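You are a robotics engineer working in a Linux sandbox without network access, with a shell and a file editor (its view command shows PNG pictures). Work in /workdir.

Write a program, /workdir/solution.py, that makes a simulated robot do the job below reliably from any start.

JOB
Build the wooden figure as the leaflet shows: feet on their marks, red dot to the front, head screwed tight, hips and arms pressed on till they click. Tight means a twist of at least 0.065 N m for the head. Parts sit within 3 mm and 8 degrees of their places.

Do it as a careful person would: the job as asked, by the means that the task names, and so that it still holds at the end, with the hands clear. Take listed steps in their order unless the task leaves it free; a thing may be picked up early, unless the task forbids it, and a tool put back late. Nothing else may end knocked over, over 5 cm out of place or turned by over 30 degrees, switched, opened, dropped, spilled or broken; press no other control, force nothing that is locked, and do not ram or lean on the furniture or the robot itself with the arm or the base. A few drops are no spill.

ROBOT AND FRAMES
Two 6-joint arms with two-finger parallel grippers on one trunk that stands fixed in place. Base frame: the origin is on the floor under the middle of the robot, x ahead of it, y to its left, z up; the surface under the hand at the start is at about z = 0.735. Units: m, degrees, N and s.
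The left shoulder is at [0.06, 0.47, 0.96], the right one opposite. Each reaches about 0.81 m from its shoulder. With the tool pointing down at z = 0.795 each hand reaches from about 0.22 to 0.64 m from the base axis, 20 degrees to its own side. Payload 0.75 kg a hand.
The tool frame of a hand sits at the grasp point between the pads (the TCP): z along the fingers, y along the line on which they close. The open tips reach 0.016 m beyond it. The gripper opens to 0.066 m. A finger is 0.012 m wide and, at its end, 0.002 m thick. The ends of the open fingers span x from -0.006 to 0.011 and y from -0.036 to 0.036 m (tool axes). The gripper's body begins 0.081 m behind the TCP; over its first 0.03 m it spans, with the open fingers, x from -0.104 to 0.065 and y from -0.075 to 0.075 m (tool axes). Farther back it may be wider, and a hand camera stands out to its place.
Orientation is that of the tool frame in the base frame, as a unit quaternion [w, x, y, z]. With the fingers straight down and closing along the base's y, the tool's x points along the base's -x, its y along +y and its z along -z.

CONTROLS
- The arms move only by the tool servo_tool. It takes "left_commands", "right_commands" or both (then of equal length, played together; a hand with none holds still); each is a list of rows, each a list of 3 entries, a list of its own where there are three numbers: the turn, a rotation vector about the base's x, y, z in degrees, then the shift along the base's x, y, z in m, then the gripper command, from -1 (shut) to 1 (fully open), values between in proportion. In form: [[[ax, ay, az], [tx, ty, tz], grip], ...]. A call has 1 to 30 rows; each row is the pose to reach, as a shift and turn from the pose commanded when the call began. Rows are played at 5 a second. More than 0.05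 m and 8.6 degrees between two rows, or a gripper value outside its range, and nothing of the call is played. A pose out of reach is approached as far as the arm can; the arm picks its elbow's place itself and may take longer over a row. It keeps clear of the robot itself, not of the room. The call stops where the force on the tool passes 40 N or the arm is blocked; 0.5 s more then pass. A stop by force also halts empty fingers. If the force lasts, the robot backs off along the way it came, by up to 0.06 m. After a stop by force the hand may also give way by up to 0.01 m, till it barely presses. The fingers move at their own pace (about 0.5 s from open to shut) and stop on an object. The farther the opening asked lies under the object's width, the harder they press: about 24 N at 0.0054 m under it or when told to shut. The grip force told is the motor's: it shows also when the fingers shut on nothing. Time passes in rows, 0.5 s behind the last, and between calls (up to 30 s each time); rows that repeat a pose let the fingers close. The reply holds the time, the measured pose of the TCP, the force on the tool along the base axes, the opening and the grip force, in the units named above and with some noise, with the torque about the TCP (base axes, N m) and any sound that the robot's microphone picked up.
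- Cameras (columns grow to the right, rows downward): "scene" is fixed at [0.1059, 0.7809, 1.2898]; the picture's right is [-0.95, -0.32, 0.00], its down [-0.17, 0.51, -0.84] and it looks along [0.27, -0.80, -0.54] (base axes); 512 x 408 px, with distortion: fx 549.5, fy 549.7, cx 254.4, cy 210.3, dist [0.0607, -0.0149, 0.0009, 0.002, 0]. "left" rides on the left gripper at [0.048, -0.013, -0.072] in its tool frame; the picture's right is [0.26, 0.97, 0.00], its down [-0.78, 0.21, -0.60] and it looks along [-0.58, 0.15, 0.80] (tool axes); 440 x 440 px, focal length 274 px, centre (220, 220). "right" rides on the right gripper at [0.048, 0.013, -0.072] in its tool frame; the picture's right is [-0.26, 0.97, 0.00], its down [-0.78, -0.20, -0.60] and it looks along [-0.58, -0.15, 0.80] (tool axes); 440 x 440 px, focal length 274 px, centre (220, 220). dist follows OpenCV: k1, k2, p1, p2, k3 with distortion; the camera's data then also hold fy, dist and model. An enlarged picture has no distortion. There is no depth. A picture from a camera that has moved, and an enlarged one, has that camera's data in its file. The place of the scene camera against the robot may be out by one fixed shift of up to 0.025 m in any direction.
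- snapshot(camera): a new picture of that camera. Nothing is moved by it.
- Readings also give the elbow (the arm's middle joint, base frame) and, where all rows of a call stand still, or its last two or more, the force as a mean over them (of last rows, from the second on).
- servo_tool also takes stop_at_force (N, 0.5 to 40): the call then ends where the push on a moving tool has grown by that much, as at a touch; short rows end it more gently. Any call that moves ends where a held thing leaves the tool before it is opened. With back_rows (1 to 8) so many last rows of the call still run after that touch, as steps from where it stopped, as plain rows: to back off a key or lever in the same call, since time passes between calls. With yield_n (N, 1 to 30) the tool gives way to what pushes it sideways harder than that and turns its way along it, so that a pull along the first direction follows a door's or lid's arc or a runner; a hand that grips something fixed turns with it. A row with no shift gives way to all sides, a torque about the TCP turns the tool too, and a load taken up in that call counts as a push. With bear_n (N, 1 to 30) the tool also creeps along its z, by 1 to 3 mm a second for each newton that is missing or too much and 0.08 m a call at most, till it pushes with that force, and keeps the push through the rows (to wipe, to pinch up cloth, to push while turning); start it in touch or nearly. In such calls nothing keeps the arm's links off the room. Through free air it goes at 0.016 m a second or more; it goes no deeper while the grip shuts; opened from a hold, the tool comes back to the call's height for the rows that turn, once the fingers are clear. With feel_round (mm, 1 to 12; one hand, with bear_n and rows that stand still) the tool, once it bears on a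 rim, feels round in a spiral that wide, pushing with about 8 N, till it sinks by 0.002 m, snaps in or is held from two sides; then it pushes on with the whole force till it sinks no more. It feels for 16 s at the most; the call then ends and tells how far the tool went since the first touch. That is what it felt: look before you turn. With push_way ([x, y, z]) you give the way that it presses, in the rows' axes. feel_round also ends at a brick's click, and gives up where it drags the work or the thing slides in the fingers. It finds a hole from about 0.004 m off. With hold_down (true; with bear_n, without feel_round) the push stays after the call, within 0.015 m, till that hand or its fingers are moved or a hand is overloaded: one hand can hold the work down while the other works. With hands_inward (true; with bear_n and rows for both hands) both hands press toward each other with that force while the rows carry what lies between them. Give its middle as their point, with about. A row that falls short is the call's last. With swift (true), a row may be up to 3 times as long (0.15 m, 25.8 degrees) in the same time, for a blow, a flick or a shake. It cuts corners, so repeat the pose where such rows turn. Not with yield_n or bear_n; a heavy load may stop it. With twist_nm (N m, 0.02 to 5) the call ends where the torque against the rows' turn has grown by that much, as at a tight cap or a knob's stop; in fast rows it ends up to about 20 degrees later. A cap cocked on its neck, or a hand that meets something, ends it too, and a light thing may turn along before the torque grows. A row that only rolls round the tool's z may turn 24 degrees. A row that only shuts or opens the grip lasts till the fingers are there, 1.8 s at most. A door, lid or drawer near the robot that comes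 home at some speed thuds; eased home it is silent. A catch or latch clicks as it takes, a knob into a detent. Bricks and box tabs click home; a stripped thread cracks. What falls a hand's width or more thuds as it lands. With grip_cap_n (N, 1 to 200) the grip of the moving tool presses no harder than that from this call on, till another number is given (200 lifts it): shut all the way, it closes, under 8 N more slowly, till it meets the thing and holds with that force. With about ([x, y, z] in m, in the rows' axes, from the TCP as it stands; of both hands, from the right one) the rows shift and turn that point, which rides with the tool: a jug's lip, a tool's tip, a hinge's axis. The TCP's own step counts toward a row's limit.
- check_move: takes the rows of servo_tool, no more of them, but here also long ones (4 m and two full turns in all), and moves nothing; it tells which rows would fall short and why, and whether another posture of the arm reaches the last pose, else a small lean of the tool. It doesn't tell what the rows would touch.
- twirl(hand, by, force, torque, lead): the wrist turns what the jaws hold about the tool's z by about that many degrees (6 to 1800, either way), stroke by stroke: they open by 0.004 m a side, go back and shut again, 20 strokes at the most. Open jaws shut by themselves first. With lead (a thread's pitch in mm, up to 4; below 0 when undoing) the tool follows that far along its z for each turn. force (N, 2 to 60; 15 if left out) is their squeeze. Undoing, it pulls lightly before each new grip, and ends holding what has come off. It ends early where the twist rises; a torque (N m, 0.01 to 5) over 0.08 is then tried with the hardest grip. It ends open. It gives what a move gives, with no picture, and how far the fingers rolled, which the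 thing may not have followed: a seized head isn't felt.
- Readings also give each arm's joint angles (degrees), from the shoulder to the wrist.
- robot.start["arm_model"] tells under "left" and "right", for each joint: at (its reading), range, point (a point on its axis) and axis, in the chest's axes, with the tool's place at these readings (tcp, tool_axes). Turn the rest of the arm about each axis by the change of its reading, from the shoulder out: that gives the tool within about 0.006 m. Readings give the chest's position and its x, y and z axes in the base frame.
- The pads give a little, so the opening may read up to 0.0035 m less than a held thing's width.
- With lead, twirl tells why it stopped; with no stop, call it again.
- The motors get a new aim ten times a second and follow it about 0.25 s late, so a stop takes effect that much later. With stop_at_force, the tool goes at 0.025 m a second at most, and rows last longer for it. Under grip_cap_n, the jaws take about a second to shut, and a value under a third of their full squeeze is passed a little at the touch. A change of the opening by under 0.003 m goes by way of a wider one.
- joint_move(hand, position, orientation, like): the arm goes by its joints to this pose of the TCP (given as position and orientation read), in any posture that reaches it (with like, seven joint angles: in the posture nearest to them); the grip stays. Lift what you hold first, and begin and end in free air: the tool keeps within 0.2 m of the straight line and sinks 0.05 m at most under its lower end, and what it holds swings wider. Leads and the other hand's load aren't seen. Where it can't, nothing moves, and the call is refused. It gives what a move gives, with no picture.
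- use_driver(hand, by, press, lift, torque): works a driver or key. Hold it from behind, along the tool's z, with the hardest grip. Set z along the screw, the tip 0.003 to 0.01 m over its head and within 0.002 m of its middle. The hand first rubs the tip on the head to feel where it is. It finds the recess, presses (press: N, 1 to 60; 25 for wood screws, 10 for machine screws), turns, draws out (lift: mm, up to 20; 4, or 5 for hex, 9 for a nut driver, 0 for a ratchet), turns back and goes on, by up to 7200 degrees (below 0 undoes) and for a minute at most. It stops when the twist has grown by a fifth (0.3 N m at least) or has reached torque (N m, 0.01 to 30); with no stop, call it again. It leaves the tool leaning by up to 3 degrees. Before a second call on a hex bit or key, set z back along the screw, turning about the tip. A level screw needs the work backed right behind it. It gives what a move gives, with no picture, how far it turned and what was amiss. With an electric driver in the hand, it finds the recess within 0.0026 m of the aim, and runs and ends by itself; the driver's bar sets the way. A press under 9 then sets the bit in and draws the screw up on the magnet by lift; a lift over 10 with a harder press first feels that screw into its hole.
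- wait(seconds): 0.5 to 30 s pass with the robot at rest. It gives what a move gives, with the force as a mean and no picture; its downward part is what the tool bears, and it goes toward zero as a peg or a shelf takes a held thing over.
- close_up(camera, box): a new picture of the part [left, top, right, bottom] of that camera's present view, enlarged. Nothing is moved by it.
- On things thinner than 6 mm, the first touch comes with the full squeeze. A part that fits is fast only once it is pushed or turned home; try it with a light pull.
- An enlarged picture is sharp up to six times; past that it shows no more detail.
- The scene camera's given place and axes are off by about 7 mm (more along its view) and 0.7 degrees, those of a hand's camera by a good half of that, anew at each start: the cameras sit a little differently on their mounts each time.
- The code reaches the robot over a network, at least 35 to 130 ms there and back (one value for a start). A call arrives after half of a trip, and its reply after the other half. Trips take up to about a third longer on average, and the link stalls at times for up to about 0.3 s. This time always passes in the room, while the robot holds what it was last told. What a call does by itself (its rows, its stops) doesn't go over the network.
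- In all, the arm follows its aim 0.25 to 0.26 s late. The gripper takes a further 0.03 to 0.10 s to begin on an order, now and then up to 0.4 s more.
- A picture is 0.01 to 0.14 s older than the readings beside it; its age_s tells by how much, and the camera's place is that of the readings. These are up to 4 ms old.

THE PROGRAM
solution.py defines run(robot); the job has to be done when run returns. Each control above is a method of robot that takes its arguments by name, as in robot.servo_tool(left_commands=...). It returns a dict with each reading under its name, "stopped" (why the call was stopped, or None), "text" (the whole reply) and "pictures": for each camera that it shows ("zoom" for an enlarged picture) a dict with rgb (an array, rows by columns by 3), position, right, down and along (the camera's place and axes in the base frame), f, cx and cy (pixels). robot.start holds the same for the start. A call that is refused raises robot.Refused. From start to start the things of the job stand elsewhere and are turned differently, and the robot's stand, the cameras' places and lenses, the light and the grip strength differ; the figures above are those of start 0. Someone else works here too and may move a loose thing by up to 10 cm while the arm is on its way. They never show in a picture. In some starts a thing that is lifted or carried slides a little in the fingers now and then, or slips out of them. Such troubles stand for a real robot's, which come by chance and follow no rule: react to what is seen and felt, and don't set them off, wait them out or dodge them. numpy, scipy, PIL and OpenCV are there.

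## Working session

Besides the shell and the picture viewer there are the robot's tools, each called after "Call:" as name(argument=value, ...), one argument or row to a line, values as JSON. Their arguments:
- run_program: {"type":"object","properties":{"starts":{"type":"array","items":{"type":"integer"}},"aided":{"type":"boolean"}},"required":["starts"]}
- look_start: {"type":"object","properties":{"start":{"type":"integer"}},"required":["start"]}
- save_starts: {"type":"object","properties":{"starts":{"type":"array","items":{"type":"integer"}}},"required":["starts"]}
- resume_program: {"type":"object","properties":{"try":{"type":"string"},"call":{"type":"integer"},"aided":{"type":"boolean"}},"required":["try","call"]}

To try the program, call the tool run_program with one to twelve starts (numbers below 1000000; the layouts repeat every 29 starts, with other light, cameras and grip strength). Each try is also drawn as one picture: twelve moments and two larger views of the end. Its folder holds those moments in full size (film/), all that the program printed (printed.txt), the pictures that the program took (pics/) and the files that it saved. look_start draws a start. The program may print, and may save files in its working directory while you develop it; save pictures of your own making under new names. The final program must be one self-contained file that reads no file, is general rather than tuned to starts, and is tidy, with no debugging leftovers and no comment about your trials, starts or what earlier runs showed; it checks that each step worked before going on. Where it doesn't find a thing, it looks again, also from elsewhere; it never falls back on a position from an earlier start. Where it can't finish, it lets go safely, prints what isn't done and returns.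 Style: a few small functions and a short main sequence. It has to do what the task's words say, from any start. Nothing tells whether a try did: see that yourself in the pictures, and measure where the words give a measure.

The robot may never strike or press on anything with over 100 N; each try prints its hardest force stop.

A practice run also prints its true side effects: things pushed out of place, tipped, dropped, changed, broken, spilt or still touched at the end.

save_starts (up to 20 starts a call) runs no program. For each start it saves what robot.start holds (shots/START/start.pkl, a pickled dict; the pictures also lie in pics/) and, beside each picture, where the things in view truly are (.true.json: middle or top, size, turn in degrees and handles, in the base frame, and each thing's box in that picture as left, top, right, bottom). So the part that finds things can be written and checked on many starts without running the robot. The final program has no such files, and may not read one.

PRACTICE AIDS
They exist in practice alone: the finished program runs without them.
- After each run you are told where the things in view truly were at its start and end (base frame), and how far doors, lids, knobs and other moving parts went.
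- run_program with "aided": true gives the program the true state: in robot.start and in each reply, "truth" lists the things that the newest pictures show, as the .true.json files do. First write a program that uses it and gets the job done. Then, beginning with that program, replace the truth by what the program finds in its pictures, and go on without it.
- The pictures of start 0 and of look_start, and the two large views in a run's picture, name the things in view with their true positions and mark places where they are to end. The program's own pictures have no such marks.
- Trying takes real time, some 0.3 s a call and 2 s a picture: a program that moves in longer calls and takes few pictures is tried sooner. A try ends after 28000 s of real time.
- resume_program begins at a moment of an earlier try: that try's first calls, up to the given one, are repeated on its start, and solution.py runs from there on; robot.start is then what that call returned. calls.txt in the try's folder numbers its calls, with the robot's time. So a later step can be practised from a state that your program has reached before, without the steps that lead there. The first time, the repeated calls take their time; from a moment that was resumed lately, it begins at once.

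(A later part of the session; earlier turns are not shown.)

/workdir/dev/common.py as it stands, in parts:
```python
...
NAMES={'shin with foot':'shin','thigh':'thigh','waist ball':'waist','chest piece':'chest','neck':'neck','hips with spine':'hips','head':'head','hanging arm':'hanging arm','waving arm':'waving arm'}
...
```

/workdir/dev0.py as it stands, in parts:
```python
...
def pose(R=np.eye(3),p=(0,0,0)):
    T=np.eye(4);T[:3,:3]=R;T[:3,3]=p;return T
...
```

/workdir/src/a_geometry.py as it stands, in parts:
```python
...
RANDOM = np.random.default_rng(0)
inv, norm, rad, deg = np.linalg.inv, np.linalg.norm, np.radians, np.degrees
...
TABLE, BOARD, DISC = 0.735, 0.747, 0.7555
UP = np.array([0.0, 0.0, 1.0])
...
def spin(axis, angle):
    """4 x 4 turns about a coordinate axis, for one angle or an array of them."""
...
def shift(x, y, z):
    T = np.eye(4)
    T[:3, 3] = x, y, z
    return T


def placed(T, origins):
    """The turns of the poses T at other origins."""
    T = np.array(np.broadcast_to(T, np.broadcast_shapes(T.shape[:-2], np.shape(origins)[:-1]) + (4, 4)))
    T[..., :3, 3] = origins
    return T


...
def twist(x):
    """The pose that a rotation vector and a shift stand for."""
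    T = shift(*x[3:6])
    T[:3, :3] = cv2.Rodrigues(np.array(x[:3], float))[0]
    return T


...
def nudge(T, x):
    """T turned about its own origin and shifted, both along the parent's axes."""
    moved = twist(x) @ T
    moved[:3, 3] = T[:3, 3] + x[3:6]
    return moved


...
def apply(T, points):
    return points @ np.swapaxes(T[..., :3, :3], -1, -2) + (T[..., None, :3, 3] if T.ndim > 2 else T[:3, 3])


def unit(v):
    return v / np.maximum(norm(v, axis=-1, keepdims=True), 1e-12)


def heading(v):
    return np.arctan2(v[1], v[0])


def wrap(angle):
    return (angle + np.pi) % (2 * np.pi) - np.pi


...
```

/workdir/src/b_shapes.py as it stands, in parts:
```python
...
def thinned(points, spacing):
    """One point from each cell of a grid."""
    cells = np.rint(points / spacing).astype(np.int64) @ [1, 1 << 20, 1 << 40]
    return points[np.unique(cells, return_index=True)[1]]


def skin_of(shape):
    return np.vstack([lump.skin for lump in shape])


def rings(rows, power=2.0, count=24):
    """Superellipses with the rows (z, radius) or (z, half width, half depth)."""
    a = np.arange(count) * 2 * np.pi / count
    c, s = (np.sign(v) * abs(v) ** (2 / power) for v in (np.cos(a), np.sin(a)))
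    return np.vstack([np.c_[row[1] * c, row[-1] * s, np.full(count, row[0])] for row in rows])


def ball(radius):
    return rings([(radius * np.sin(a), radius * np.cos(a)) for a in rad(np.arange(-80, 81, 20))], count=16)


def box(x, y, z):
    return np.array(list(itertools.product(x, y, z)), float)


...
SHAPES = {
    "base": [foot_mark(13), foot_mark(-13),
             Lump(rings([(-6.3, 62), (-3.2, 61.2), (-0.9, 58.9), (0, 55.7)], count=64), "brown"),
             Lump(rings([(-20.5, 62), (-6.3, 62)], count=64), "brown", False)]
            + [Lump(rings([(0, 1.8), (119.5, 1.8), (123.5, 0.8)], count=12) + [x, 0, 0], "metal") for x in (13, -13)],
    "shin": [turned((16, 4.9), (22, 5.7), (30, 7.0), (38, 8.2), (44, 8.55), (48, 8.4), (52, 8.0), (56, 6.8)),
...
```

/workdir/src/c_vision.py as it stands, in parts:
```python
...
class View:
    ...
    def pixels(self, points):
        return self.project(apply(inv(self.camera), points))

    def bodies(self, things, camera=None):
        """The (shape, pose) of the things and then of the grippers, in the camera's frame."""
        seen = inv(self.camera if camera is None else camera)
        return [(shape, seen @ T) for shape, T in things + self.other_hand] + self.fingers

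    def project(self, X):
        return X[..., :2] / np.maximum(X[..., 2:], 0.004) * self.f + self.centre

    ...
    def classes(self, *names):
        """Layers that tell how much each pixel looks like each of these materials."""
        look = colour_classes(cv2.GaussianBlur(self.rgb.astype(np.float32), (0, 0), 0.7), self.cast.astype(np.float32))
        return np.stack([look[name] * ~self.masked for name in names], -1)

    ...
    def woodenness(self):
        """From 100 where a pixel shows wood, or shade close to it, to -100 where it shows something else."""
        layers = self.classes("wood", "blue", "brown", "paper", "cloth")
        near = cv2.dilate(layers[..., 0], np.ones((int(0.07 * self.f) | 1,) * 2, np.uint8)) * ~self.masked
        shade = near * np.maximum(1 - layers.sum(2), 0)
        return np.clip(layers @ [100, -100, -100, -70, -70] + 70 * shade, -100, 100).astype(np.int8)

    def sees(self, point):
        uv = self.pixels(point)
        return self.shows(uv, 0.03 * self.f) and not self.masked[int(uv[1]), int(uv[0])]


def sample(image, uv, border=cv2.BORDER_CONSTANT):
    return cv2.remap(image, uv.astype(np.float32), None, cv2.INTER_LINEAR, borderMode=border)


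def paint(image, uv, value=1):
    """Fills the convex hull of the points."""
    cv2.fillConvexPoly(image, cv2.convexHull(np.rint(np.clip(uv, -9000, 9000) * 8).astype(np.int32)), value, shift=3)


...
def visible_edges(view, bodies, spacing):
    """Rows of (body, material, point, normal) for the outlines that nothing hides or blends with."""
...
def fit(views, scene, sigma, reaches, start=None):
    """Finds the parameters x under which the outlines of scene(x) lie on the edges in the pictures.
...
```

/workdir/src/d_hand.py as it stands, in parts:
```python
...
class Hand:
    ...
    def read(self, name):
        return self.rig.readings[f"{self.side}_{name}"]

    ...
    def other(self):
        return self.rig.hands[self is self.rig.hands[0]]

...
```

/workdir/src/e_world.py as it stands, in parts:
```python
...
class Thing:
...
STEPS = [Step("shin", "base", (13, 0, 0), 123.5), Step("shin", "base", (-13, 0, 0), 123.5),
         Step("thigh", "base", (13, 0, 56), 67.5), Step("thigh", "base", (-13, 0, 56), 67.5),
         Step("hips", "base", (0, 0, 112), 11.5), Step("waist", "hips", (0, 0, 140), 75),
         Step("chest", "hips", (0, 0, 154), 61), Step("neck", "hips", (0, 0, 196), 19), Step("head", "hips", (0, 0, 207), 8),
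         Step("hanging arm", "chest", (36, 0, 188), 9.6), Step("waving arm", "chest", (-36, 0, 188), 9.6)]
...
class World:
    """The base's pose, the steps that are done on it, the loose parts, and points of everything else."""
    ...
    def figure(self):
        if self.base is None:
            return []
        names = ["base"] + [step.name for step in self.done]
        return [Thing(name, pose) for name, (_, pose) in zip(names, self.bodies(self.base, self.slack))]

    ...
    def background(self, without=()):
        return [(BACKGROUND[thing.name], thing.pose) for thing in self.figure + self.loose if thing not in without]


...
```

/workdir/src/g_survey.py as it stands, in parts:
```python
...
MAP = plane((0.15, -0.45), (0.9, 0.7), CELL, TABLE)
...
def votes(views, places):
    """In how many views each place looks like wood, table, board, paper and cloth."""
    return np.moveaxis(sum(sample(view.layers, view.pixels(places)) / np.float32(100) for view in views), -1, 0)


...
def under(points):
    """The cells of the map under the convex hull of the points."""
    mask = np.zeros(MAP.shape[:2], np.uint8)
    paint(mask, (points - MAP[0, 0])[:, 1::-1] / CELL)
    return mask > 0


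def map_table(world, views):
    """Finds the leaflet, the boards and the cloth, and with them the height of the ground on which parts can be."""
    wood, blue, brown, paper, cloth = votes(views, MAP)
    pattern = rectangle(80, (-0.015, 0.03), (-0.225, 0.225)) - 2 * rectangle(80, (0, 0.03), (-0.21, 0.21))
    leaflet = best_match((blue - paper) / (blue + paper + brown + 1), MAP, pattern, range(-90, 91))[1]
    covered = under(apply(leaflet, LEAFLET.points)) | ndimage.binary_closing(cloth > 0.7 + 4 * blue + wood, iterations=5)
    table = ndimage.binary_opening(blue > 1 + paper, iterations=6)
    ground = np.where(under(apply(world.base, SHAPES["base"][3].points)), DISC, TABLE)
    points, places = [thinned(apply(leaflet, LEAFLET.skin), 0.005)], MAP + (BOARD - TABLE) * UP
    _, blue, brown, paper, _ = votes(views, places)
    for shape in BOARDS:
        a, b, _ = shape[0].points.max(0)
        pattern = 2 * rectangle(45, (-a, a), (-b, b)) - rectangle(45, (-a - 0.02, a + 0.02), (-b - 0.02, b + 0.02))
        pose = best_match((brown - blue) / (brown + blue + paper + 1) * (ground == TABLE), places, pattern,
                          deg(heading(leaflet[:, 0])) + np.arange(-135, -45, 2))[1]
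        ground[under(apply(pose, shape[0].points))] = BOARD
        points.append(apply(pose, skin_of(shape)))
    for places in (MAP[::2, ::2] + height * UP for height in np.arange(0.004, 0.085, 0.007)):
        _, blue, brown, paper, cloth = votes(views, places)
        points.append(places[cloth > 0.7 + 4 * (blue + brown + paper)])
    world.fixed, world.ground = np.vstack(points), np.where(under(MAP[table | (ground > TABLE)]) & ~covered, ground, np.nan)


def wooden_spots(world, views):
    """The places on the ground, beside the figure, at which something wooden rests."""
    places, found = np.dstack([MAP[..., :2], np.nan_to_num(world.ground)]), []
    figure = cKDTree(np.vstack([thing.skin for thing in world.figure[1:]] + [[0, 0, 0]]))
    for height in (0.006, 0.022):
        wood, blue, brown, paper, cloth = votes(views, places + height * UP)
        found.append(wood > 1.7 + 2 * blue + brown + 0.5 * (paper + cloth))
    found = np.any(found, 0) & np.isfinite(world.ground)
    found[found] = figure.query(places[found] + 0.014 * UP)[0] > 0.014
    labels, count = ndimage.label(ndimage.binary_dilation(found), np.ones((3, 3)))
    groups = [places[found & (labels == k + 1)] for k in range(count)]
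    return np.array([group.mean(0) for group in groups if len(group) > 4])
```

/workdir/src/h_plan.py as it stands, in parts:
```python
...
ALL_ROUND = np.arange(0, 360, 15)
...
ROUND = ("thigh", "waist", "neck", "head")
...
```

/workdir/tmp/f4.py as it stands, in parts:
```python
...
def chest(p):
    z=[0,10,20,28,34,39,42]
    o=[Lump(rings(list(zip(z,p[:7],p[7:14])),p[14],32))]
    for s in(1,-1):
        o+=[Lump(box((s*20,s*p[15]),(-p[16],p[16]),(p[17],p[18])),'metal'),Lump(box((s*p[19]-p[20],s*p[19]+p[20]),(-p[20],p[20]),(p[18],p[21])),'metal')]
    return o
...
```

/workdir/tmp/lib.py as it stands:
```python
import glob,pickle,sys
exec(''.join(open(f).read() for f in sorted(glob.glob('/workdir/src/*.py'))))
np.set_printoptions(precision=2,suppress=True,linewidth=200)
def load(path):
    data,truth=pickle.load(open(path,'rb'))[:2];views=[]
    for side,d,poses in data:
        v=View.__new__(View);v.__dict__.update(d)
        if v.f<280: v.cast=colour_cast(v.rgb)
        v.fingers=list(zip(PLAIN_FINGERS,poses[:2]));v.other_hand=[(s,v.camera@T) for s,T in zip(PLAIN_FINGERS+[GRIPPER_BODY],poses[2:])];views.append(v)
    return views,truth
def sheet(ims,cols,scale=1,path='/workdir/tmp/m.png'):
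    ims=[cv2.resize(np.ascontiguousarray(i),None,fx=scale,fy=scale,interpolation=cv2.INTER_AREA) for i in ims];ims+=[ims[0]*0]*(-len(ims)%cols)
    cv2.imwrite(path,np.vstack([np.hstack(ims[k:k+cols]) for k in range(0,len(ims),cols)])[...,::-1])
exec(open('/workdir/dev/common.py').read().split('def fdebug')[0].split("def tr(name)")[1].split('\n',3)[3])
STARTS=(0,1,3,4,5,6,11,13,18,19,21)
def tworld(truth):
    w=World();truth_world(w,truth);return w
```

```bash
cd /workdir; cat > src/g_xidentify.py <<'E'


# ---------------------------------------------------------------- telling which part rests where, and how

COMPASS = np.float32(rings([(0, 1)], count=16)[:, :2])


@cache
def wooden_points(name):
    """Sparse points on a part's wood, the outermost first, about their middle; and that middle."""
    skin = skin_of([lump for lump in SHAPES[name] if lump.kind == "wood"])
    corners = skin[np.unique((skin @ ball(1).T).argmax(0))]
    return np.float32(np.vstack([thinned(corners, 0.002), thinned(skin, 0.012)]) - skin.mean(0)), skin.mean(0)


def likeness(images, points, poses):
    """How well the outline of the points, at each of the poses, parts the wood from the rest."""
    score = 0
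    for view, image, blur in images:
        uv = np.float32(view.project(apply(np.float32(inv(view.camera) @ poses), points)))
        rim = np.take_along_axis(uv, (COMPASS @ uv.transpose(0, 2, 1)).argmax(2)[..., None], 1)
        inner, outer = (sample(image, rim + way * blur * COMPASS).mean(1) for way in (-1, 1))
        score += inner - outer + 0.5 * sample(image, uv[:, -30:]).mean(1)
    return score / len(images)


def guesses(views, spot, names):
    """For each kind of part the pose at a spot that looks likeliest, bred from random ones."""
    stages = []
    for size in (0.004, 0.003, 0.002, 0.0015, 0.001, 0.001):
        blurs = [size * view.f / norm(view.camera[:3, 3] - spot) for view in views]
        stages.append((size, [(view, cv2.GaussianBlur(view.woodenness / np.float32(100), (0, 0), blur), blur)
                              for view, blur in zip(views, blurs)]))
    for name in names:
        points, middle = wooden_points(name)
        tilt = RANDOM.choice([0, 0.5, 1, 1, 1, 2], 900) * np.pi / 2
        poses = spin(2, RANDOM.uniform(0, 7, 900)) @ spin(0, tilt) @ spin(2, RANDOM.integers(0, 12, 900) * np.pi / 6)
        poses = placed(poses, spot - np.outer(apply(poses, points)[..., 2].min(1), UP))
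        for (size, images), keep in zip(stages, (40, 30, 20, 12, 8, 1)):
            score = likeness(images, points, poses)
            best = poses[np.argsort(-score)[:keep]]
            poses = np.repeat(best, 240 // keep, 0)
            poses[keep::, :3, 3] += RANDOM.normal(0, size / 2, (len(poses) - keep, 3))
            poses[:, :3, :3] = Rotation.from_rotvec(RANDOM.normal(0, size / 4 / points.std(), (len(poses), 3))).as_matrix() @ poses[:, :3, :3]
            poses = np.concatenate([best, poses])
        thing = Thing(name, best[0] @ shift(*-middle))
        thing.like = score.max()
        yield thing


def silhouette(view, thing):
    mask = np.zeros(view.size[::-1], np.uint8)
    for lump in thing.shape:
        if lump.kind == "wood":
            paint(mask, view.pixels(apply(thing.pose, lump.points)))
    return mask.view(bool) & ~view.masked


def explained(views, thing):
    """The area of wood less that of other things which a part covers in the pictures, and all that it covers."""
    total = np.zeros(2)
    for view in views:
        mask = silhouette(view, thing)
        total += np.array([view.woodenness[mask].sum() / 100, mask.sum()]) * (norm(view.camera[:3, 3] - thing.middle) / view.f) ** 2
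    return total / len(views)


def refine(world, views, thing, reaches):
    """Fits a part's pose to pictures that are each allowed a small shift; gives the outline points found and seen."""
    centre, around = shift(*thing.middle), world.background([thing])

    def moved(x):
        return nudge(centre, x) @ inv(centre) @ thing.pose

    def scene(x):
        part = [(thing.shape, moved(x))]
        return [view.bodies(part + around, view.camera @ shift(*slip, 0)) for view, slip in zip(views, x[6:].reshape(-1, 2))]

    result = fit(views, scene, [0.15] * 3 + [0.004] * 3 + [0.0004] * 2 * len(views), reaches)
    thing.pose, thing.result, thing.scene = moved(result.x), result, scene(result.x)
    return np.sum([s[0] for s in result.support], 0)
E
cat > tmp/t8.py <<'E'
exec(open('/workdir/tmp/lib.py').read())
import time
names=list(dict.fromkeys(s.name for s in STEPS))
for s in [int(a) for a in sys.argv[1:]]:
    path=f'runs/020_start{s}/survey.pkl';V,truth=load(path);w=World();w.base=pickle.load(open(path,'rb'))[2]
    wide=[v for v in V if v.f<280];close=[v for v in V if v.f>=280]
    map_table(w,wide);S=wooden_spots(w,wide);t=time.time()
    parts=[t for t in truth if t['name'] in NAMES];C=np.array([t['centre'] for t in parts])[:,:2]
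    for p in S:
        d=norm(C-p[:2],axis=1);j=d.argmin();vs=sorted([v for v in close if v.sees(p+.01*UP)],key=lambda v:norm(v.pixels(p+.025*UP)-220))
        vs=[v for k,v in enumerate(vs) if all(norm(v.camera-u.camera)>.01 for u in vs[:k])][:6]
        if len(vs)<2: print(s,'few',parts[j]['name'] if d[j]<.04 else '?');continue
        G=sorted([(explained(vs,g),g) for g in guesses(vs,p,names)],key=lambda a:-a[0][0])[:3];o=[]
        for e,g in G:
            c=g.middle;flip=Thing(g.name,g.pose@shift(*wooden_points(g.name)[1])@spin(1,np.pi)@shift(*-wooden_points(g.name)[1]))
            r=[]
            for h in (g,flip)[:1+(g is G[0][1] or g.name in('hips','chest'))]:
                a=refine(w,vs,h,[.004,.003,.002,.001,.0007]);e=explained(vs,h);r.append(f'{e[0]*1e6:.0f} {e[0]/e[1]:.2f} e{a[0]/max(a[1],1):.2f} t{deg(np.arccos(h.pose[2,2])):.0f}')
            o.append(g.name[:4]+' '+'|'.join(r))
        print(f"{s} {parts[j]['name'][:4] if d[j]<.04 else '?':4} t{parts[j]['tilt']} v{len(vs)}:",'; '.join(o[:2]))
    print('%.0fs'%(time.time()-t))
E
(python3 tmp/t8.py 0 > tmp/o1 &  python3 tmp/t8.py 21 > tmp/o2; wait; cat tmp/o1 tmp/o2)
```

```text
0 few ?
0 ?    t0 v4: hips 326 0.19 e0.05 t77|149 0.10 e0.04 t86; ches 272 0.14 e0.05 t11|275 0.14 e0.05 t170
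0 ?    t0 v3: neck -31 -0.10 e0.00 t99|-30 -0.09 e0.00 t81; thig -110 -0.10 e0.00 t7
0 ?    t0 v3: hang 81 0.06 e0.09 t92|-164 -0.13 e0.03 t90; neck -4 -0.02 e0.04 t97
0 wais t0 v4: wais 500 0.76 e0.48 t177|500 0.76 e0.46 t2; head 270 0.29 e0.16 t167
0 wavi t89 v4: wavi 1195 0.85 e0.68 t89|-244 -0.18 e0.04 t90; shin 624 0.51 e0.26 t85
0 neck t0 v6: neck 178 0.78 e0.80 t2|178 0.78 e0.81 t179; wais -74 -0.15 e0.15 t90
0 hang t90 v5: hang 1047 0.78 e0.47 t90|201 0.14 e0.13 t91; shin 456 0.45 e0.21 t95
0 shin t0 v6: shin 987 0.69 e0.47 t1|303 0.21 e0.14 t177; thig 641 0.54 e0.23 t174
0 head t0 v5: head 707 0.90 e0.76 t1|702 0.90 e0.38 t177; thig 572 0.59 e0.16 t176
0 ches t0 v6: ches 1216 0.73 e0.39 t1|1047 0.63 e0.12 t174; hips 1005 0.80 e0.14 t47|1093 0.76 e0.11 t137
0 hips t58 v6: hips 1404 0.92 e0.74 t58|1260 0.80 e0.17 t124; ches 1048 0.63 e0.12 t175|1215 0.71 e0.14 t10
0 shin t0 v6: shin 924 0.85 e0.71 t0|243 0.22 e0.11 t176; thig 600 0.62 e0.19 t171
0 thig t0 v6: thig 681 0.77 e0.73 t0|608 0.70 e0.26 t178; shin 435 0.45 e0.20 t5
0 thig t0 v5: thig 648 0.69 e0.75 t0|564 0.61 e0.23 t179; shin 420 0.42 e0.21 t3
16s
21 wavi t89 v6: wavi 1244 0.88 e0.67 t89|-143 -0.10 e0.03 t93; shin 700 0.61 e0.23 t88
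21 head t0 v6: head 900 0.94 e0.66 t1|867 0.90 e0.35 t178; thig 615 0.59 e0.18 t171
21 shin t0 v6: shin 815 0.85 e0.75 t0|341 0.34 e0.14 t178; thig 535 0.66 e0.16 t170
21 hips t0 v6: ches 1487 0.74 e0.20 t168|1143 0.56 e0.12 t20; hips 1464 0.99 e0.74 t0|1749 0.88 e0.18 t174
21 wais t0 v6: wais 613 0.89 e0.83 t1|614 0.89 e0.82 t179; head 452 0.49 e0.19 t162
21 ches t0 v6: ches 1597 0.88 e0.50 t2|1370 0.78 e0.12 t172; hips 1246 0.93 e0.13 t55|1270 0.87 e0.18 t129
21 hang t90 v6: hang 1100 0.84 e0.57 t89|317 0.25 e0.17 t94; thig 465 0.40 e0.19 t92
21 shin t0 v6: shin 887 0.88 e0.74 t1|375 0.37 e0.15 t179; thig 585 0.65 e0.19 t171
21 thig t0 v5: thig 782 0.87 e0.90 t0|662 0.75 e0.19 t179; shin 540 0.58 e0.21 t5
21 neck t0 v6: neck 197 0.81 e0.67 t179|196 0.81 e0.65 t1; wais -37 -0.07 e0.13 t85
21 thig t0 v5: thig 1059 0.84 e0.85 t0|901 0.72 e0.20 t180; shin 693 0.51 e0.20 t5
21 ?    t0 v3: neck -102 -0.38 e0.13 t162|-103 -0.38 e0.10 t18; wais -322 -0.49 e0.10 t168
15s
```

```bash
cd /workdir; cat >> tmp/lib.py <<'E'
def overlay(view,bodies,step=5):
    im=view.rgb.copy()
    for r in visible_edges(view,bodies,step):
        u=view.project(apply(bodies[int(r[0])][1],r[2:5]));cv2.circle(im,tuple(np.rint(u*8).astype(int)),7,[(0,255,0),(255,0,255),(255,0,0),(0,255,255),(255,0,0)][int(r[1])],-1,cv2.LINE_AA,3)
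    return im[::-1,::-1].copy()
E
cat > tmp/t9.py <<'E'
exec(open('/workdir/tmp/lib.py').read())
ims=[]
for s in (0,4,21,5):
    path=f'runs/020_start{s}/survey.pkl';V,truth=load(path);w=World();w.base=pickle.load(open(path,'rb'))[2]
    close=[v for v in V if v.f>=280];t=[t for t in truth if t['name']=='chest piece'][0];p=np.r_[t['centre'][:2],TABLE]
    vs=sorted([v for v in close if v.sees(p+.01*UP)],key=lambda v:norm(v.pixels(p+.025*UP)-220));vs=[v for k,v in enumerate(vs) if all(norm(v.camera-u.camera)>.01 for u in vs[:k])][:5]
    g=next(guesses(vs,p,['chest']));a=refine(w,vs,g,[.004,.003,.002,.001,.0007]);print(s,a,(g.pose[2,3]-TABLE)*1e3,g.result.x[6:]*1e3)
    if s!=4: ims+=[overlay(v,b)[70:370,70:370] for v,b in zip(vs,g.scene)]
    for y in (14.5,-14.5):
        P=np.stack(np.broadcast_arrays(np.arange(-15,15,.5)[:,None],y,np.arange(5,42,.5)),-1)/1e3
        for v,b in zip(vs,g.scene):
            r=sample(v.classes('red'),v.project(apply(b[0][1],P)));f=-(b[0][1][:3,1]*np.sign(y))@unit(b[0][1][:3,3])
            if r.sum()>20: print('  ',y,round(f,2),(P*r[...,None]).sum((0,1))/r.sum()*1e3,np.sqrt(r.sum()/4/np.pi))
sheet(ims,5,1)
E
python3 tmp/t9.py
```

```text
0 [176. 508.] 0.14111957193219116 [-0.08  0.08  0.11  0.03  0.07  0.04 -0.07  0.12 -0.08 -0.26]
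   14.5 0.16 [-1.67 14.5  26.92] 4.958616
   14.5 0.55 [ 4.16 14.5  27.43] 4.9332356
4 [233. 523.] -0.2189456268870682 [-0.22  0.09  0.14  0.29  0.35 -0.24  0.07  0.05  0.25 -0.17]
   -14.5 0.34 [ -1.29 -14.5   27.65] 4.283637
   -14.5 0.39 [ -0.48 -14.5   25.87] 4.9113007
   -14.5 0.25 [ -0.5  -14.5   27.99] 3.9252243
   -14.5 -0.02 [ -4.86 -14.5   36.64] 4.0625353
21 [268. 562.] -0.5174391578277593 [-0.2   0.11 -0.02 -0.18  0.09  0.15 -0.12 -0.07 -0.16 -0.25]
   14.5 0.8 [ 0.39 14.5  26.6 ] 4.4272637
   14.5 0.72 [ 0.08 14.5  26.69] 4.4762588
   14.5 0.12 [ 1.59 14.5  25.68] 5.165942
   -14.5 -0.8 [-11.72 -14.5   10.07] 4.3990817
   -14.5 -0.72 [ 11.89 -14.5    5.91] 2.0974412
5 [ 70. 475.] 11.00676326301997 [ 0.   -0.06  0.09 -0.01  0.17  0.04 -0.   -0.02  0.05  0.01]
   14.5 -0.87 [-14.18  14.5   21.58] 2.1000988
   -14.5 0.54 [  2.44 -14.5   22.27] 4.7648735
   -14.5 0.4 [  7.9  -14.5   15.52] 4.109813
   -14.5 0.87 [ -0.48 -14.5   21.54] 4.217569
   -14.5 0.35 [  5.11 -14.5   14.74] 6.3041244
   -14.5 0.27 [  6.73 -14.5   11.57] 6.518982
```

View /workdir/tmp/m.png

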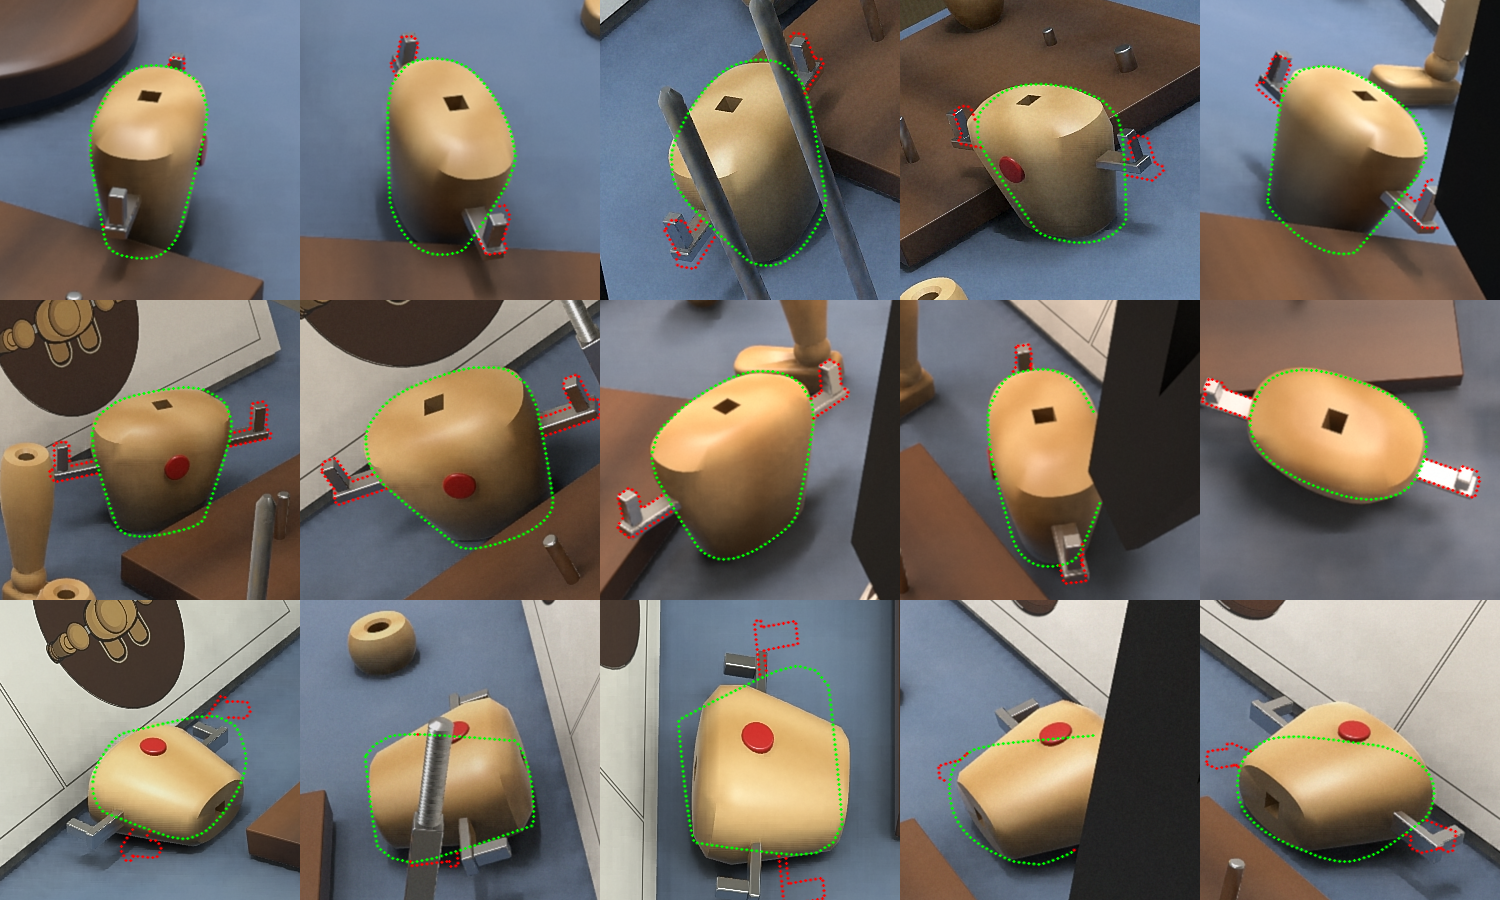

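```bash
cd /workdir; python3 - <<'E'
p='src/g_xidentify.py';s=open(p).read()
a=s.index('def guesses')
s=s[:a]+'''def guesses(views, spot, names):
    """For each kind of part the pose at a spot that looks likeliest, bred from random ones."""
    stages = []
    for size, keep in ((0.004, 40), (0.003, 30), (0.002, 20), (0.0015, 12), (0.001, 8), (0.001, 1)):
        blurs = [size * view.f / norm(view.camera[:3, 3] - spot) for view in views]
        stages.append((size, keep, [(view, cv2.GaussianBlur(view.woodenness / np.float32(100), (0, 0), blur), blur)
                                    for view, blur in zip(views, blurs)]))
    for name in names:
        points, middle = wooden_points(name)
        yaw, tilt, roll = RANDOM.uniform(0, 7, 900), RANDOM.choice([0, 45, 90, 90, 90, 180], 900), RANDOM.choice(ALL_ROUND[::2], 900)
        poses = spin(2, yaw) @ spin(0, rad(tilt)) @ spin(2, rad(roll))
        poses = placed(poses, spot + RANDOM.normal(0, 0.004, (900, 3)) * [1, 1, 0] - np.outer(apply(poses, points)[..., 2].min(1), UP))
        for size, keep, images in stages:
            best = poses[np.argsort(-likeness(images, points, poses))[:keep]]
            steps = RANDOM.normal(0, [size / 4 / points.std()] * 3 + [size / 2] * 3, (240, 6))
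            poses = np.array([*best, *map(nudge, itertools.cycle(best), steps)])
        yield Thing(name, best[0] @ shift(*-middle))


def flipped(thing, axis):
    """The same part, given half a turn about one of its axes through its middle."""
    middle = shift(*wooden_points(thing.name)[1])
    return Thing(thing.name, thing.pose @ middle @ spin(axis, np.pi) @ inv(middle))


def explained(views, thing):
    """The area of wood, less that of other things, which a part covers in the pictures."""
    total = 0.0
    for view in views:
        mask = np.zeros(view.size[::-1], np.uint8)
        for lump in thing.shape:
            if lump.kind == "wood":
                paint(mask, view.pixels(apply(thing.pose, lump.points)))
        total += view.woodenness[mask > 0].sum() * (norm(view.camera[:3, 3] - thing.middle) / view.f) ** 2
    return total


def share(support):
    """The share of an outline that was found in the pictures."""
    good, total = np.sum(support, 0)
    return good / max(total, 25)


def refine(world, views, thing, spread, reaches):
    """Fits a part's pose to pictures, which may each be shifted a little; gives the share of its outline found."""
    centre, around = shift(*thing.middle), world.background([thing])

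    def moved(x):
        return nudge(centre, x) @ inv(centre) @ thing.pose

    def scene(x):
        things = [(thing.shape, moved(x))] + around
        return [view.bodies(things, view.camera @ shift(*slip, 0)) for view, slip in zip(views, x[6:].reshape(-1, 2))]

    result = fit(views, scene, np.r_[spread, [0.001 if views[1:] else 1e-6] * 2 * len(views)], reaches)
    thing.pose = moved(result.x)
    return share([support[0] for support in result.support])


def dot_evidence(views, chest):
    """Above 0 where the pictures show the red dot on the chest's front, below 0 where they show that it is not."""
    patch, seen = apply(chest.pose, box((-0.002, 0, 0.002), (0.0145,), (0.0245, 0.0267, 0.029))), [0.0]
    for view in views:
        if unit(view.camera[:3, 3] - patch[4]) @ chest.pose[:3, 1] > 0.3 and view.sees(patch[4]):
            seen.append(sample(view.classes("red", "wood"), view.pixels(patch[None])).mean((0, 1)) @ [3, -1])
    return sum(seen)


def rested(world, thing):
    """The part stood exactly upright on the ground, if it is nearly so."""
    if thing.name in ("waist", "neck") and thing.pose[2, 2] < 0:
        thing = flipped(thing, 0)
    floor = min((TABLE, BOARD, DISC), key=lambda height: abs(height - thing.pose[2, 3]))
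    if thing.pose[2, 2] > np.cos(rad(4 if thing.name in ("shin", "thigh", "hips") else 7)) and abs(floor - thing.pose[2, 3]) < 0.004:
        thing.pose = shift(*thing.pose[:2, 3], floor) @ spin(2, heading(thing.pose[:, 0]))
    return thing


def identify(world, views, spot, names):
    """The share of the outline that is found for the part which suits a spot best, and that part."""
    ranked, found = sorted(guesses(views, spot, names), key=lambda thing: -explained(views, thing)), [(0.0, None)]
    for guess in ranked[:3]:
        for thing in [guess] + [flipped(guess, axis) for axis in (0, 1) if guess.name in ("head", "thigh", "hips", "chest")][:1 + (guess.name not in ROUND)]:
            found.append((refine(world, views, thing, [0.15] * 3 + [0.004] * 3, [0.005, 0.004, 0.003, 0.002, 0.001, 0.0007]), thing))
        if max(score for score, _ in found) > 0.6:
            break
    score, thing = max(found, key=lambda f: f[0])
    if thing and thing.name == "chest":
        evidence = dot_evidence(views, thing) - dot_evidence(views, flipped(thing, 2))
        score, thing = score * (abs(evidence) > 0.6), thing if evidence > 0 else flipped(thing, 2)
        thing.ev=evidence
    return score, thing and rested(world, thing)


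def close_views(views, spot):
    """One picture from each of the places that show a spot best."""
    views = sorted((view for view in views if view.sees(spot + 0.01 * UP)), key=lambda view: norm(view.pixels(spot + 0.025 * UP) - view.size / 2))
    return [view for k, view in enumerate(views) if all(norm(view.camera - other.camera) > 0.01 for other in views[:k])][:6]
'''
open(p,'w').write(s)
E
cat > tmp/t8.py <<'E'
exec(open('/workdir/tmp/lib.py').read())
import time
names=list(dict.fromkeys(s.name for s in STEPS))
for s in [int(a) for a in sys.argv[1:]]:
    path=f'runs/020_start{s}/survey.pkl';V,truth=load(path);w=World();w.base=pickle.load(open(path,'rb'))[2]
    wide=[v for v in V if v.f<280];close=[v for v in V if v.f>=280]
    map_table(w,wide[:11]);S=wooden_spots(w,wide[:11]);t=time.time();o=[];hit=set()
    parts=[t for t in truth if t['name'] in NAMES];C=np.array([t['centre'] for t in parts])[:,:2]
    for p in S:
        vs=close_views(close,p)
        if len(vs)<2: o.append('few');continue
        a,g=identify(w,vs,p,names)
        if g is None: continue
        d=norm(C-g.middle[:2],axis=1);j=d.argmin();ok=d[j]<.02 and NAMES[parts[j]['name']]==g.name;tl=deg(np.arccos(g.pose[2,2]))
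        if ok: hit.add(j)
        o.append(f"{g.name[:3] if ok else '?'} {a:.2f}"+(f" {tl:.0f}/{parts[j]['tilt']}" if ok and (tl or parts[j]['tilt']) else '')+(f" dot{g.ev:.1f} y{deg(wrap(heading(g.pose[:,0])-rad(parts[j]['yaw']+180))):.0f}" if g.name=='chest' and ok else ''))
    print(s,'%.0fs'%(time.time()-t),', '.join(sorted(o)),'MISS',[parts[j]['name'] for j in range(len(parts)) if j not in hit])
E
(python3 tmp/t8.py 0 1 4 5 > tmp/o1 &  python3 tmp/t8.py 6 13 18 21 > tmp/o2; wait; cat tmp/o1 tmp/o2)
```

```text
0 17s ? 0.09, che 0.50 dot3.9 y-0, han 0.62 89/90, hea 0.87, hip 0.35 68/58, nec 0.83, shi 0.69, shi 0.80, thi 0.87, thi 0.90, wai 0.67, wav 0.71 89/89 MISS []
1 18s ? 0.03, ? 0.08, ? 0.10, ? 0.19, ? 0.22, che 0.62 dot8.0 y1, han 0.61 89/90, nec 0.96, shi 0.73, shi 0.78, thi 0.61 85/84, thi 0.78, wav 0.67 89/89 MISS ['waist ball', 'hips with spine', 'head']
4 15s ? 0.00, che 0.44 dot-6.7 y0, han 0.61 89/90, hea 0.87, hip 0.79, nec 0.94, shi 0.63 89/88, shi 0.80, thi 0.74, thi 0.90, wai 0.75, wav 0.72 88/89 MISS []
5 17s ? 0.18, che 0.40 85/81 dot11.3 y-1, han 0.61 89/90, hea 0.93, hip 0.35 5/17, nec 0.44 87/0, shi 0.76, shi 0.79, thi 0.83, thi 0.86, wai 0.93, wav 0.71 91/89 MISS []
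6 16s che 0.50 dot5.2 y-1, han 0.64 89/90, hea 0.71, hip 0.72, nec 0.89, shi 0.76, shi 0.79 88/87, thi 0.76, thi 0.92, wai 0.93, wav 0.67 89/89 MISS []
13 15s ? 0.18, che 0.43 dot-5.9 y1, han 0.65 88/90, hea 0.81, hip 0.76, nec 0.95, shi 0.73, shi 0.76, thi 0.69, thi 0.75, wai 0.69, wav 0.69 90/89 MISS []
18 16s che 0.58 dot-3.8 y1, han 0.58 90/90, hea 0.95, hip 0.77 47/47, nec 0.84, shi 0.63, shi 0.75, thi 0.77, thi 0.87, wai 0.72, wav 0.69 89/89 MISS []
21 17s ? 0.21, che 0.58 dot-10.0 y-1, han 0.58 87/90, hea 0.79, hip 0.74, nec 0.69, shi 0.77, shi 0.78, thi 0.88, thi 0.93, wai 0.90, wav 0.70 89/89 MISS []
```

```bash
cd /workdir; cat > tmp/t7.py <<'E'
exec(open('/workdir/tmp/lib.py').read())
ims=[]
for s in (1,0,5,21):
  for n in (11,30):
    path=f'runs/020_start{s}/survey.pkl';V,truth=load(path);w=World();w.base=pickle.load(open(path,'rb'))[2];V=[v for v in V if v.f<280][:n]
    map_table(w,V);G=w.ground
    im=np.where(np.isnan(G),0,60+(G-TABLE)*4000).astype(np.uint8)[...,None].repeat(3,2);places=np.dstack([MAP[..., :2], np.nan_to_num(G)])
    for c,h in ((0,.006),(1,.022)):
        wood, blue, brown, paper, cloth = votes(V, places + h * UP);im[...,c][(wood > 1.7 + 2 * blue + brown + 0.5 * (paper + cloth))&np.isfinite(G)]=255
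    ims.append(im[::-1,::-1][50:,60:]);print(len(V),len(wooden_spots(w,V)))
sheet(ims,4,1.2)
E
python3 tmp/t7.py
```

```text
11 13
23 12
11 12
23 15
11 12
23 15
11 12
23 12
```

View /workdir/tmp/m.png

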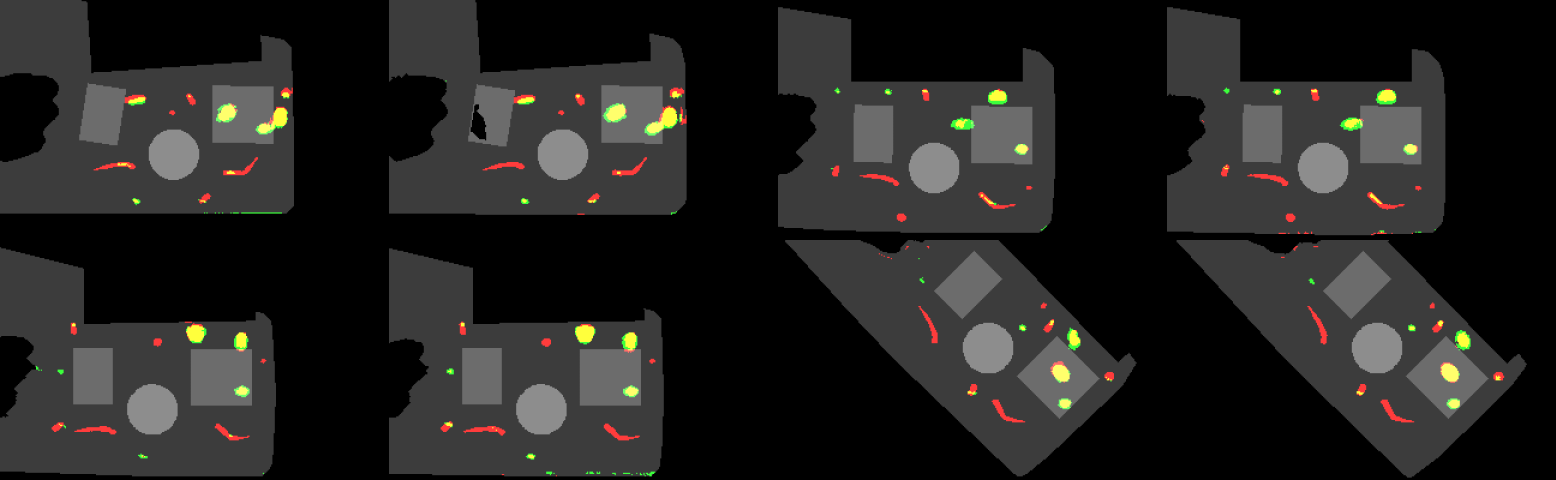

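```bash
cd /workdir; python3 - <<'E'
p='src/g_survey.py';s=open(p).read()
s=s.replace("cloth > 0.7 + 4 * blue + wood, iterations=5)","cloth > 0.7 + 4 * (blue + brown) + wood, iterations=5)")
s=s.replace('''    world.fixed, world.ground = np.vstack(points), np.where(under(MAP[table | (ground > TABLE)]) & ~covered, ground, np.nan)
''','''    free = ndimage.binary_erosion(under(MAP[table | (ground > TABLE)]) & ~covered, iterations=2)
    world.fixed, world.ground = np.vstack(points), np.where(free, ground, np.nan)
''')
a=s.index('def wooden_spots')
s=s[:a]+'''def wooden_spots(world, views):
    """The places on the ground at which something wooden rests that is not yet known."""
    places, found = np.dstack([MAP[..., :2], np.nan_to_num(world.ground)]), np.zeros(MAP.shape[:2], bool)
    known = cKDTree(np.vstack([thing.skin for thing in world.figure[1:] + world.loose] + [[0, 0, 0]]))
    for height in (0.006, 0.022, 0.036):
        wood, blue, brown, paper, cloth = votes(views, places + height * UP)
        wooden = (wood > 1.7 + 2 * blue + brown + 0.5 * (paper + cloth)) & np.isfinite(world.ground)
        wooden[wooden] = known.query(places[wooden] + height * UP)[0] > 0.008 + 0.4 * height
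        found |= ndimage.binary_opening(wooden, np.ones((2, 2)))
    labels, count = ndimage.label(ndimage.binary_closing(found) | found, np.ones((3, 3)))
    spots = []
    for group in (labels == k + 1 for k in range(count)):
        cores, count = ndimage.label(ndimage.binary_erosion(group, iterations=3))
        spots += [places[cells].mean(0) for cells in ([cores == k + 1 for k in range(count)] if count > 1 else [group])]
    return np.reshape(spots, (-1, 3))
'''
open(p,'w').write(s)
p='src/g_xidentify.py';s=open(p).read()
a=s.index('def flipped');b=s.index('def explained')
s=s[:a]+'''def pivoted(thing, turn):
    """The same part, turned about the middle of its wood; the turn is given in its own axes."""
    middle = shift(*wooden_points(thing.name)[1])
    return Thing(thing.name, thing.pose @ middle @ turn @ inv(middle))


def flipped(thing, axis):
    return pivoted(thing, spin(axis, np.pi))


'''+s[b:]
a=s.index('def identify');b=s.index('def close_views')
s=s[:a]+'''def identify(world, views, spot, names):
    """The part that suits a spot best, and the share of its outline that is found."""
    found = {}

    def trial(thing):
        if max(found.values(), default=0) < 0.68:
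            found[thing] = refine(world, views, thing, [0.15] * 3 + [0.004] * 3, [0.006, 0.004, 0.003, 0.002, 0.001, 0.0007])

    for guess in sorted(guesses(views, spot, names), key=lambda thing: -explained(views, thing))[:3]:
        for axis in {"head": [0], "thigh": [0], "hips": [0], "chest": [0, 1]}.get(guess.name, []):
            trial(flipped(guess, axis))
        trial(guess)
    for _ in range(10 * (max(found.values()) > 0.15)):
        thing = max(found, key=found.get)
        trial(pivoted(thing, twist(np.r_[RANDOM.normal(0, 0.011 / np.ptp(thing.skin, axis=0).max(), 3), 0, 0, 0])))
    thing, score = max(found.items(), key=lambda item: item[1])
    if thing.name == "chest":
        evidence = dot_evidence(views, thing) - dot_evidence(views, flipped(thing, 2))
        thing, score = thing if evidence > 0 else flipped(thing, 2), score * (abs(evidence) > 0.6)
        thing.ev=evidence
    return rested(world, thing), score


'''+s[b:]
open(p,'w').write(s)
E
sed -i 's/a,g=identify/g,a=identify/' tmp/t8.py
(python3 tmp/t8.py 0 1 4 5 > tmp/o1 &  python3 tmp/t8.py 6 13 18 21 > tmp/o2; wait; cat tmp/o1 tmp/o2)
```

```text
0 20s ? 0.26, che 0.46 dot4.7 y-0, han 0.63 89/90, hea 0.88, nec 0.87, shi 0.69, shi 0.79, thi 0.89, thi 0.90, wai 0.71, wav 0.69 89/89 MISS ['hips with spine']
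1 23s ? 0.27, che 0.62 dot8.0 y1, han 0.63 89/90, hip 0.67, nec 0.98, shi 0.72, shi 0.77, thi 0.61 85/84, thi 0.80, wav 0.67 89/89 MISS ['waist ball', 'head']
4 18s ? 0.00, che 0.47 dot6.6 y0, han 0.64 90/90, hea 0.86, hip 0.80, nec 0.94, shi 0.63 89/88, shi 0.82, thi 0.74, thi 0.89, wai 0.76, wav 0.72 88/89 MISS []
5 24s ? 0.00, ? 0.13, ? 0.24, che 0.43 85/81 dot11.6 y-1, han 0.62 89/90, hea 0.90, hip 0.86 17/17, nec 0.85, shi 0.76, shi 0.77, shi 0.80, thi 0.85, thi 0.88, wai 0.94, wav 0.70 91/89 MISS []
6 26s ? 0.27, ? 0.32, ? 0.32, che 0.52 dot5.2 y-1, han 0.65 90/90, hea 0.71, hip 0.72, nec 0.89, shi 0.76, shi 0.78 88/87, thi 0.76, thi 0.91, wai 0.98 MISS ['waving arm']
13 16s che 0.43 dot-5.8 y1, han 0.68 89/90, hea 0.82, hip 0.76, nec 0.93, shi 0.72, shi 0.77, thi 0.69, thi 0.77, wai 0.69, wav 0.69 90/89 MISS []
18 23s ? 0.18, che 0.59 dot-3.8 y1, han 0.60 89/90, hea 0.92, nec 0.82, shi 0.64, shi 0.72, shi 0.74, thi 0.76, thi 0.89, wai 0.72, wav 0.69 89/89 MISS ['hips with spine']
21 20s che 0.57 dot10.0 y-1, han 0.60 89/90, hea 0.78, hip 0.75, nec 0.67, shi 0.76, shi 0.78, thi 0.88, thi 0.93, wai 0.91, wav 0.70 89/89 MISS []
```

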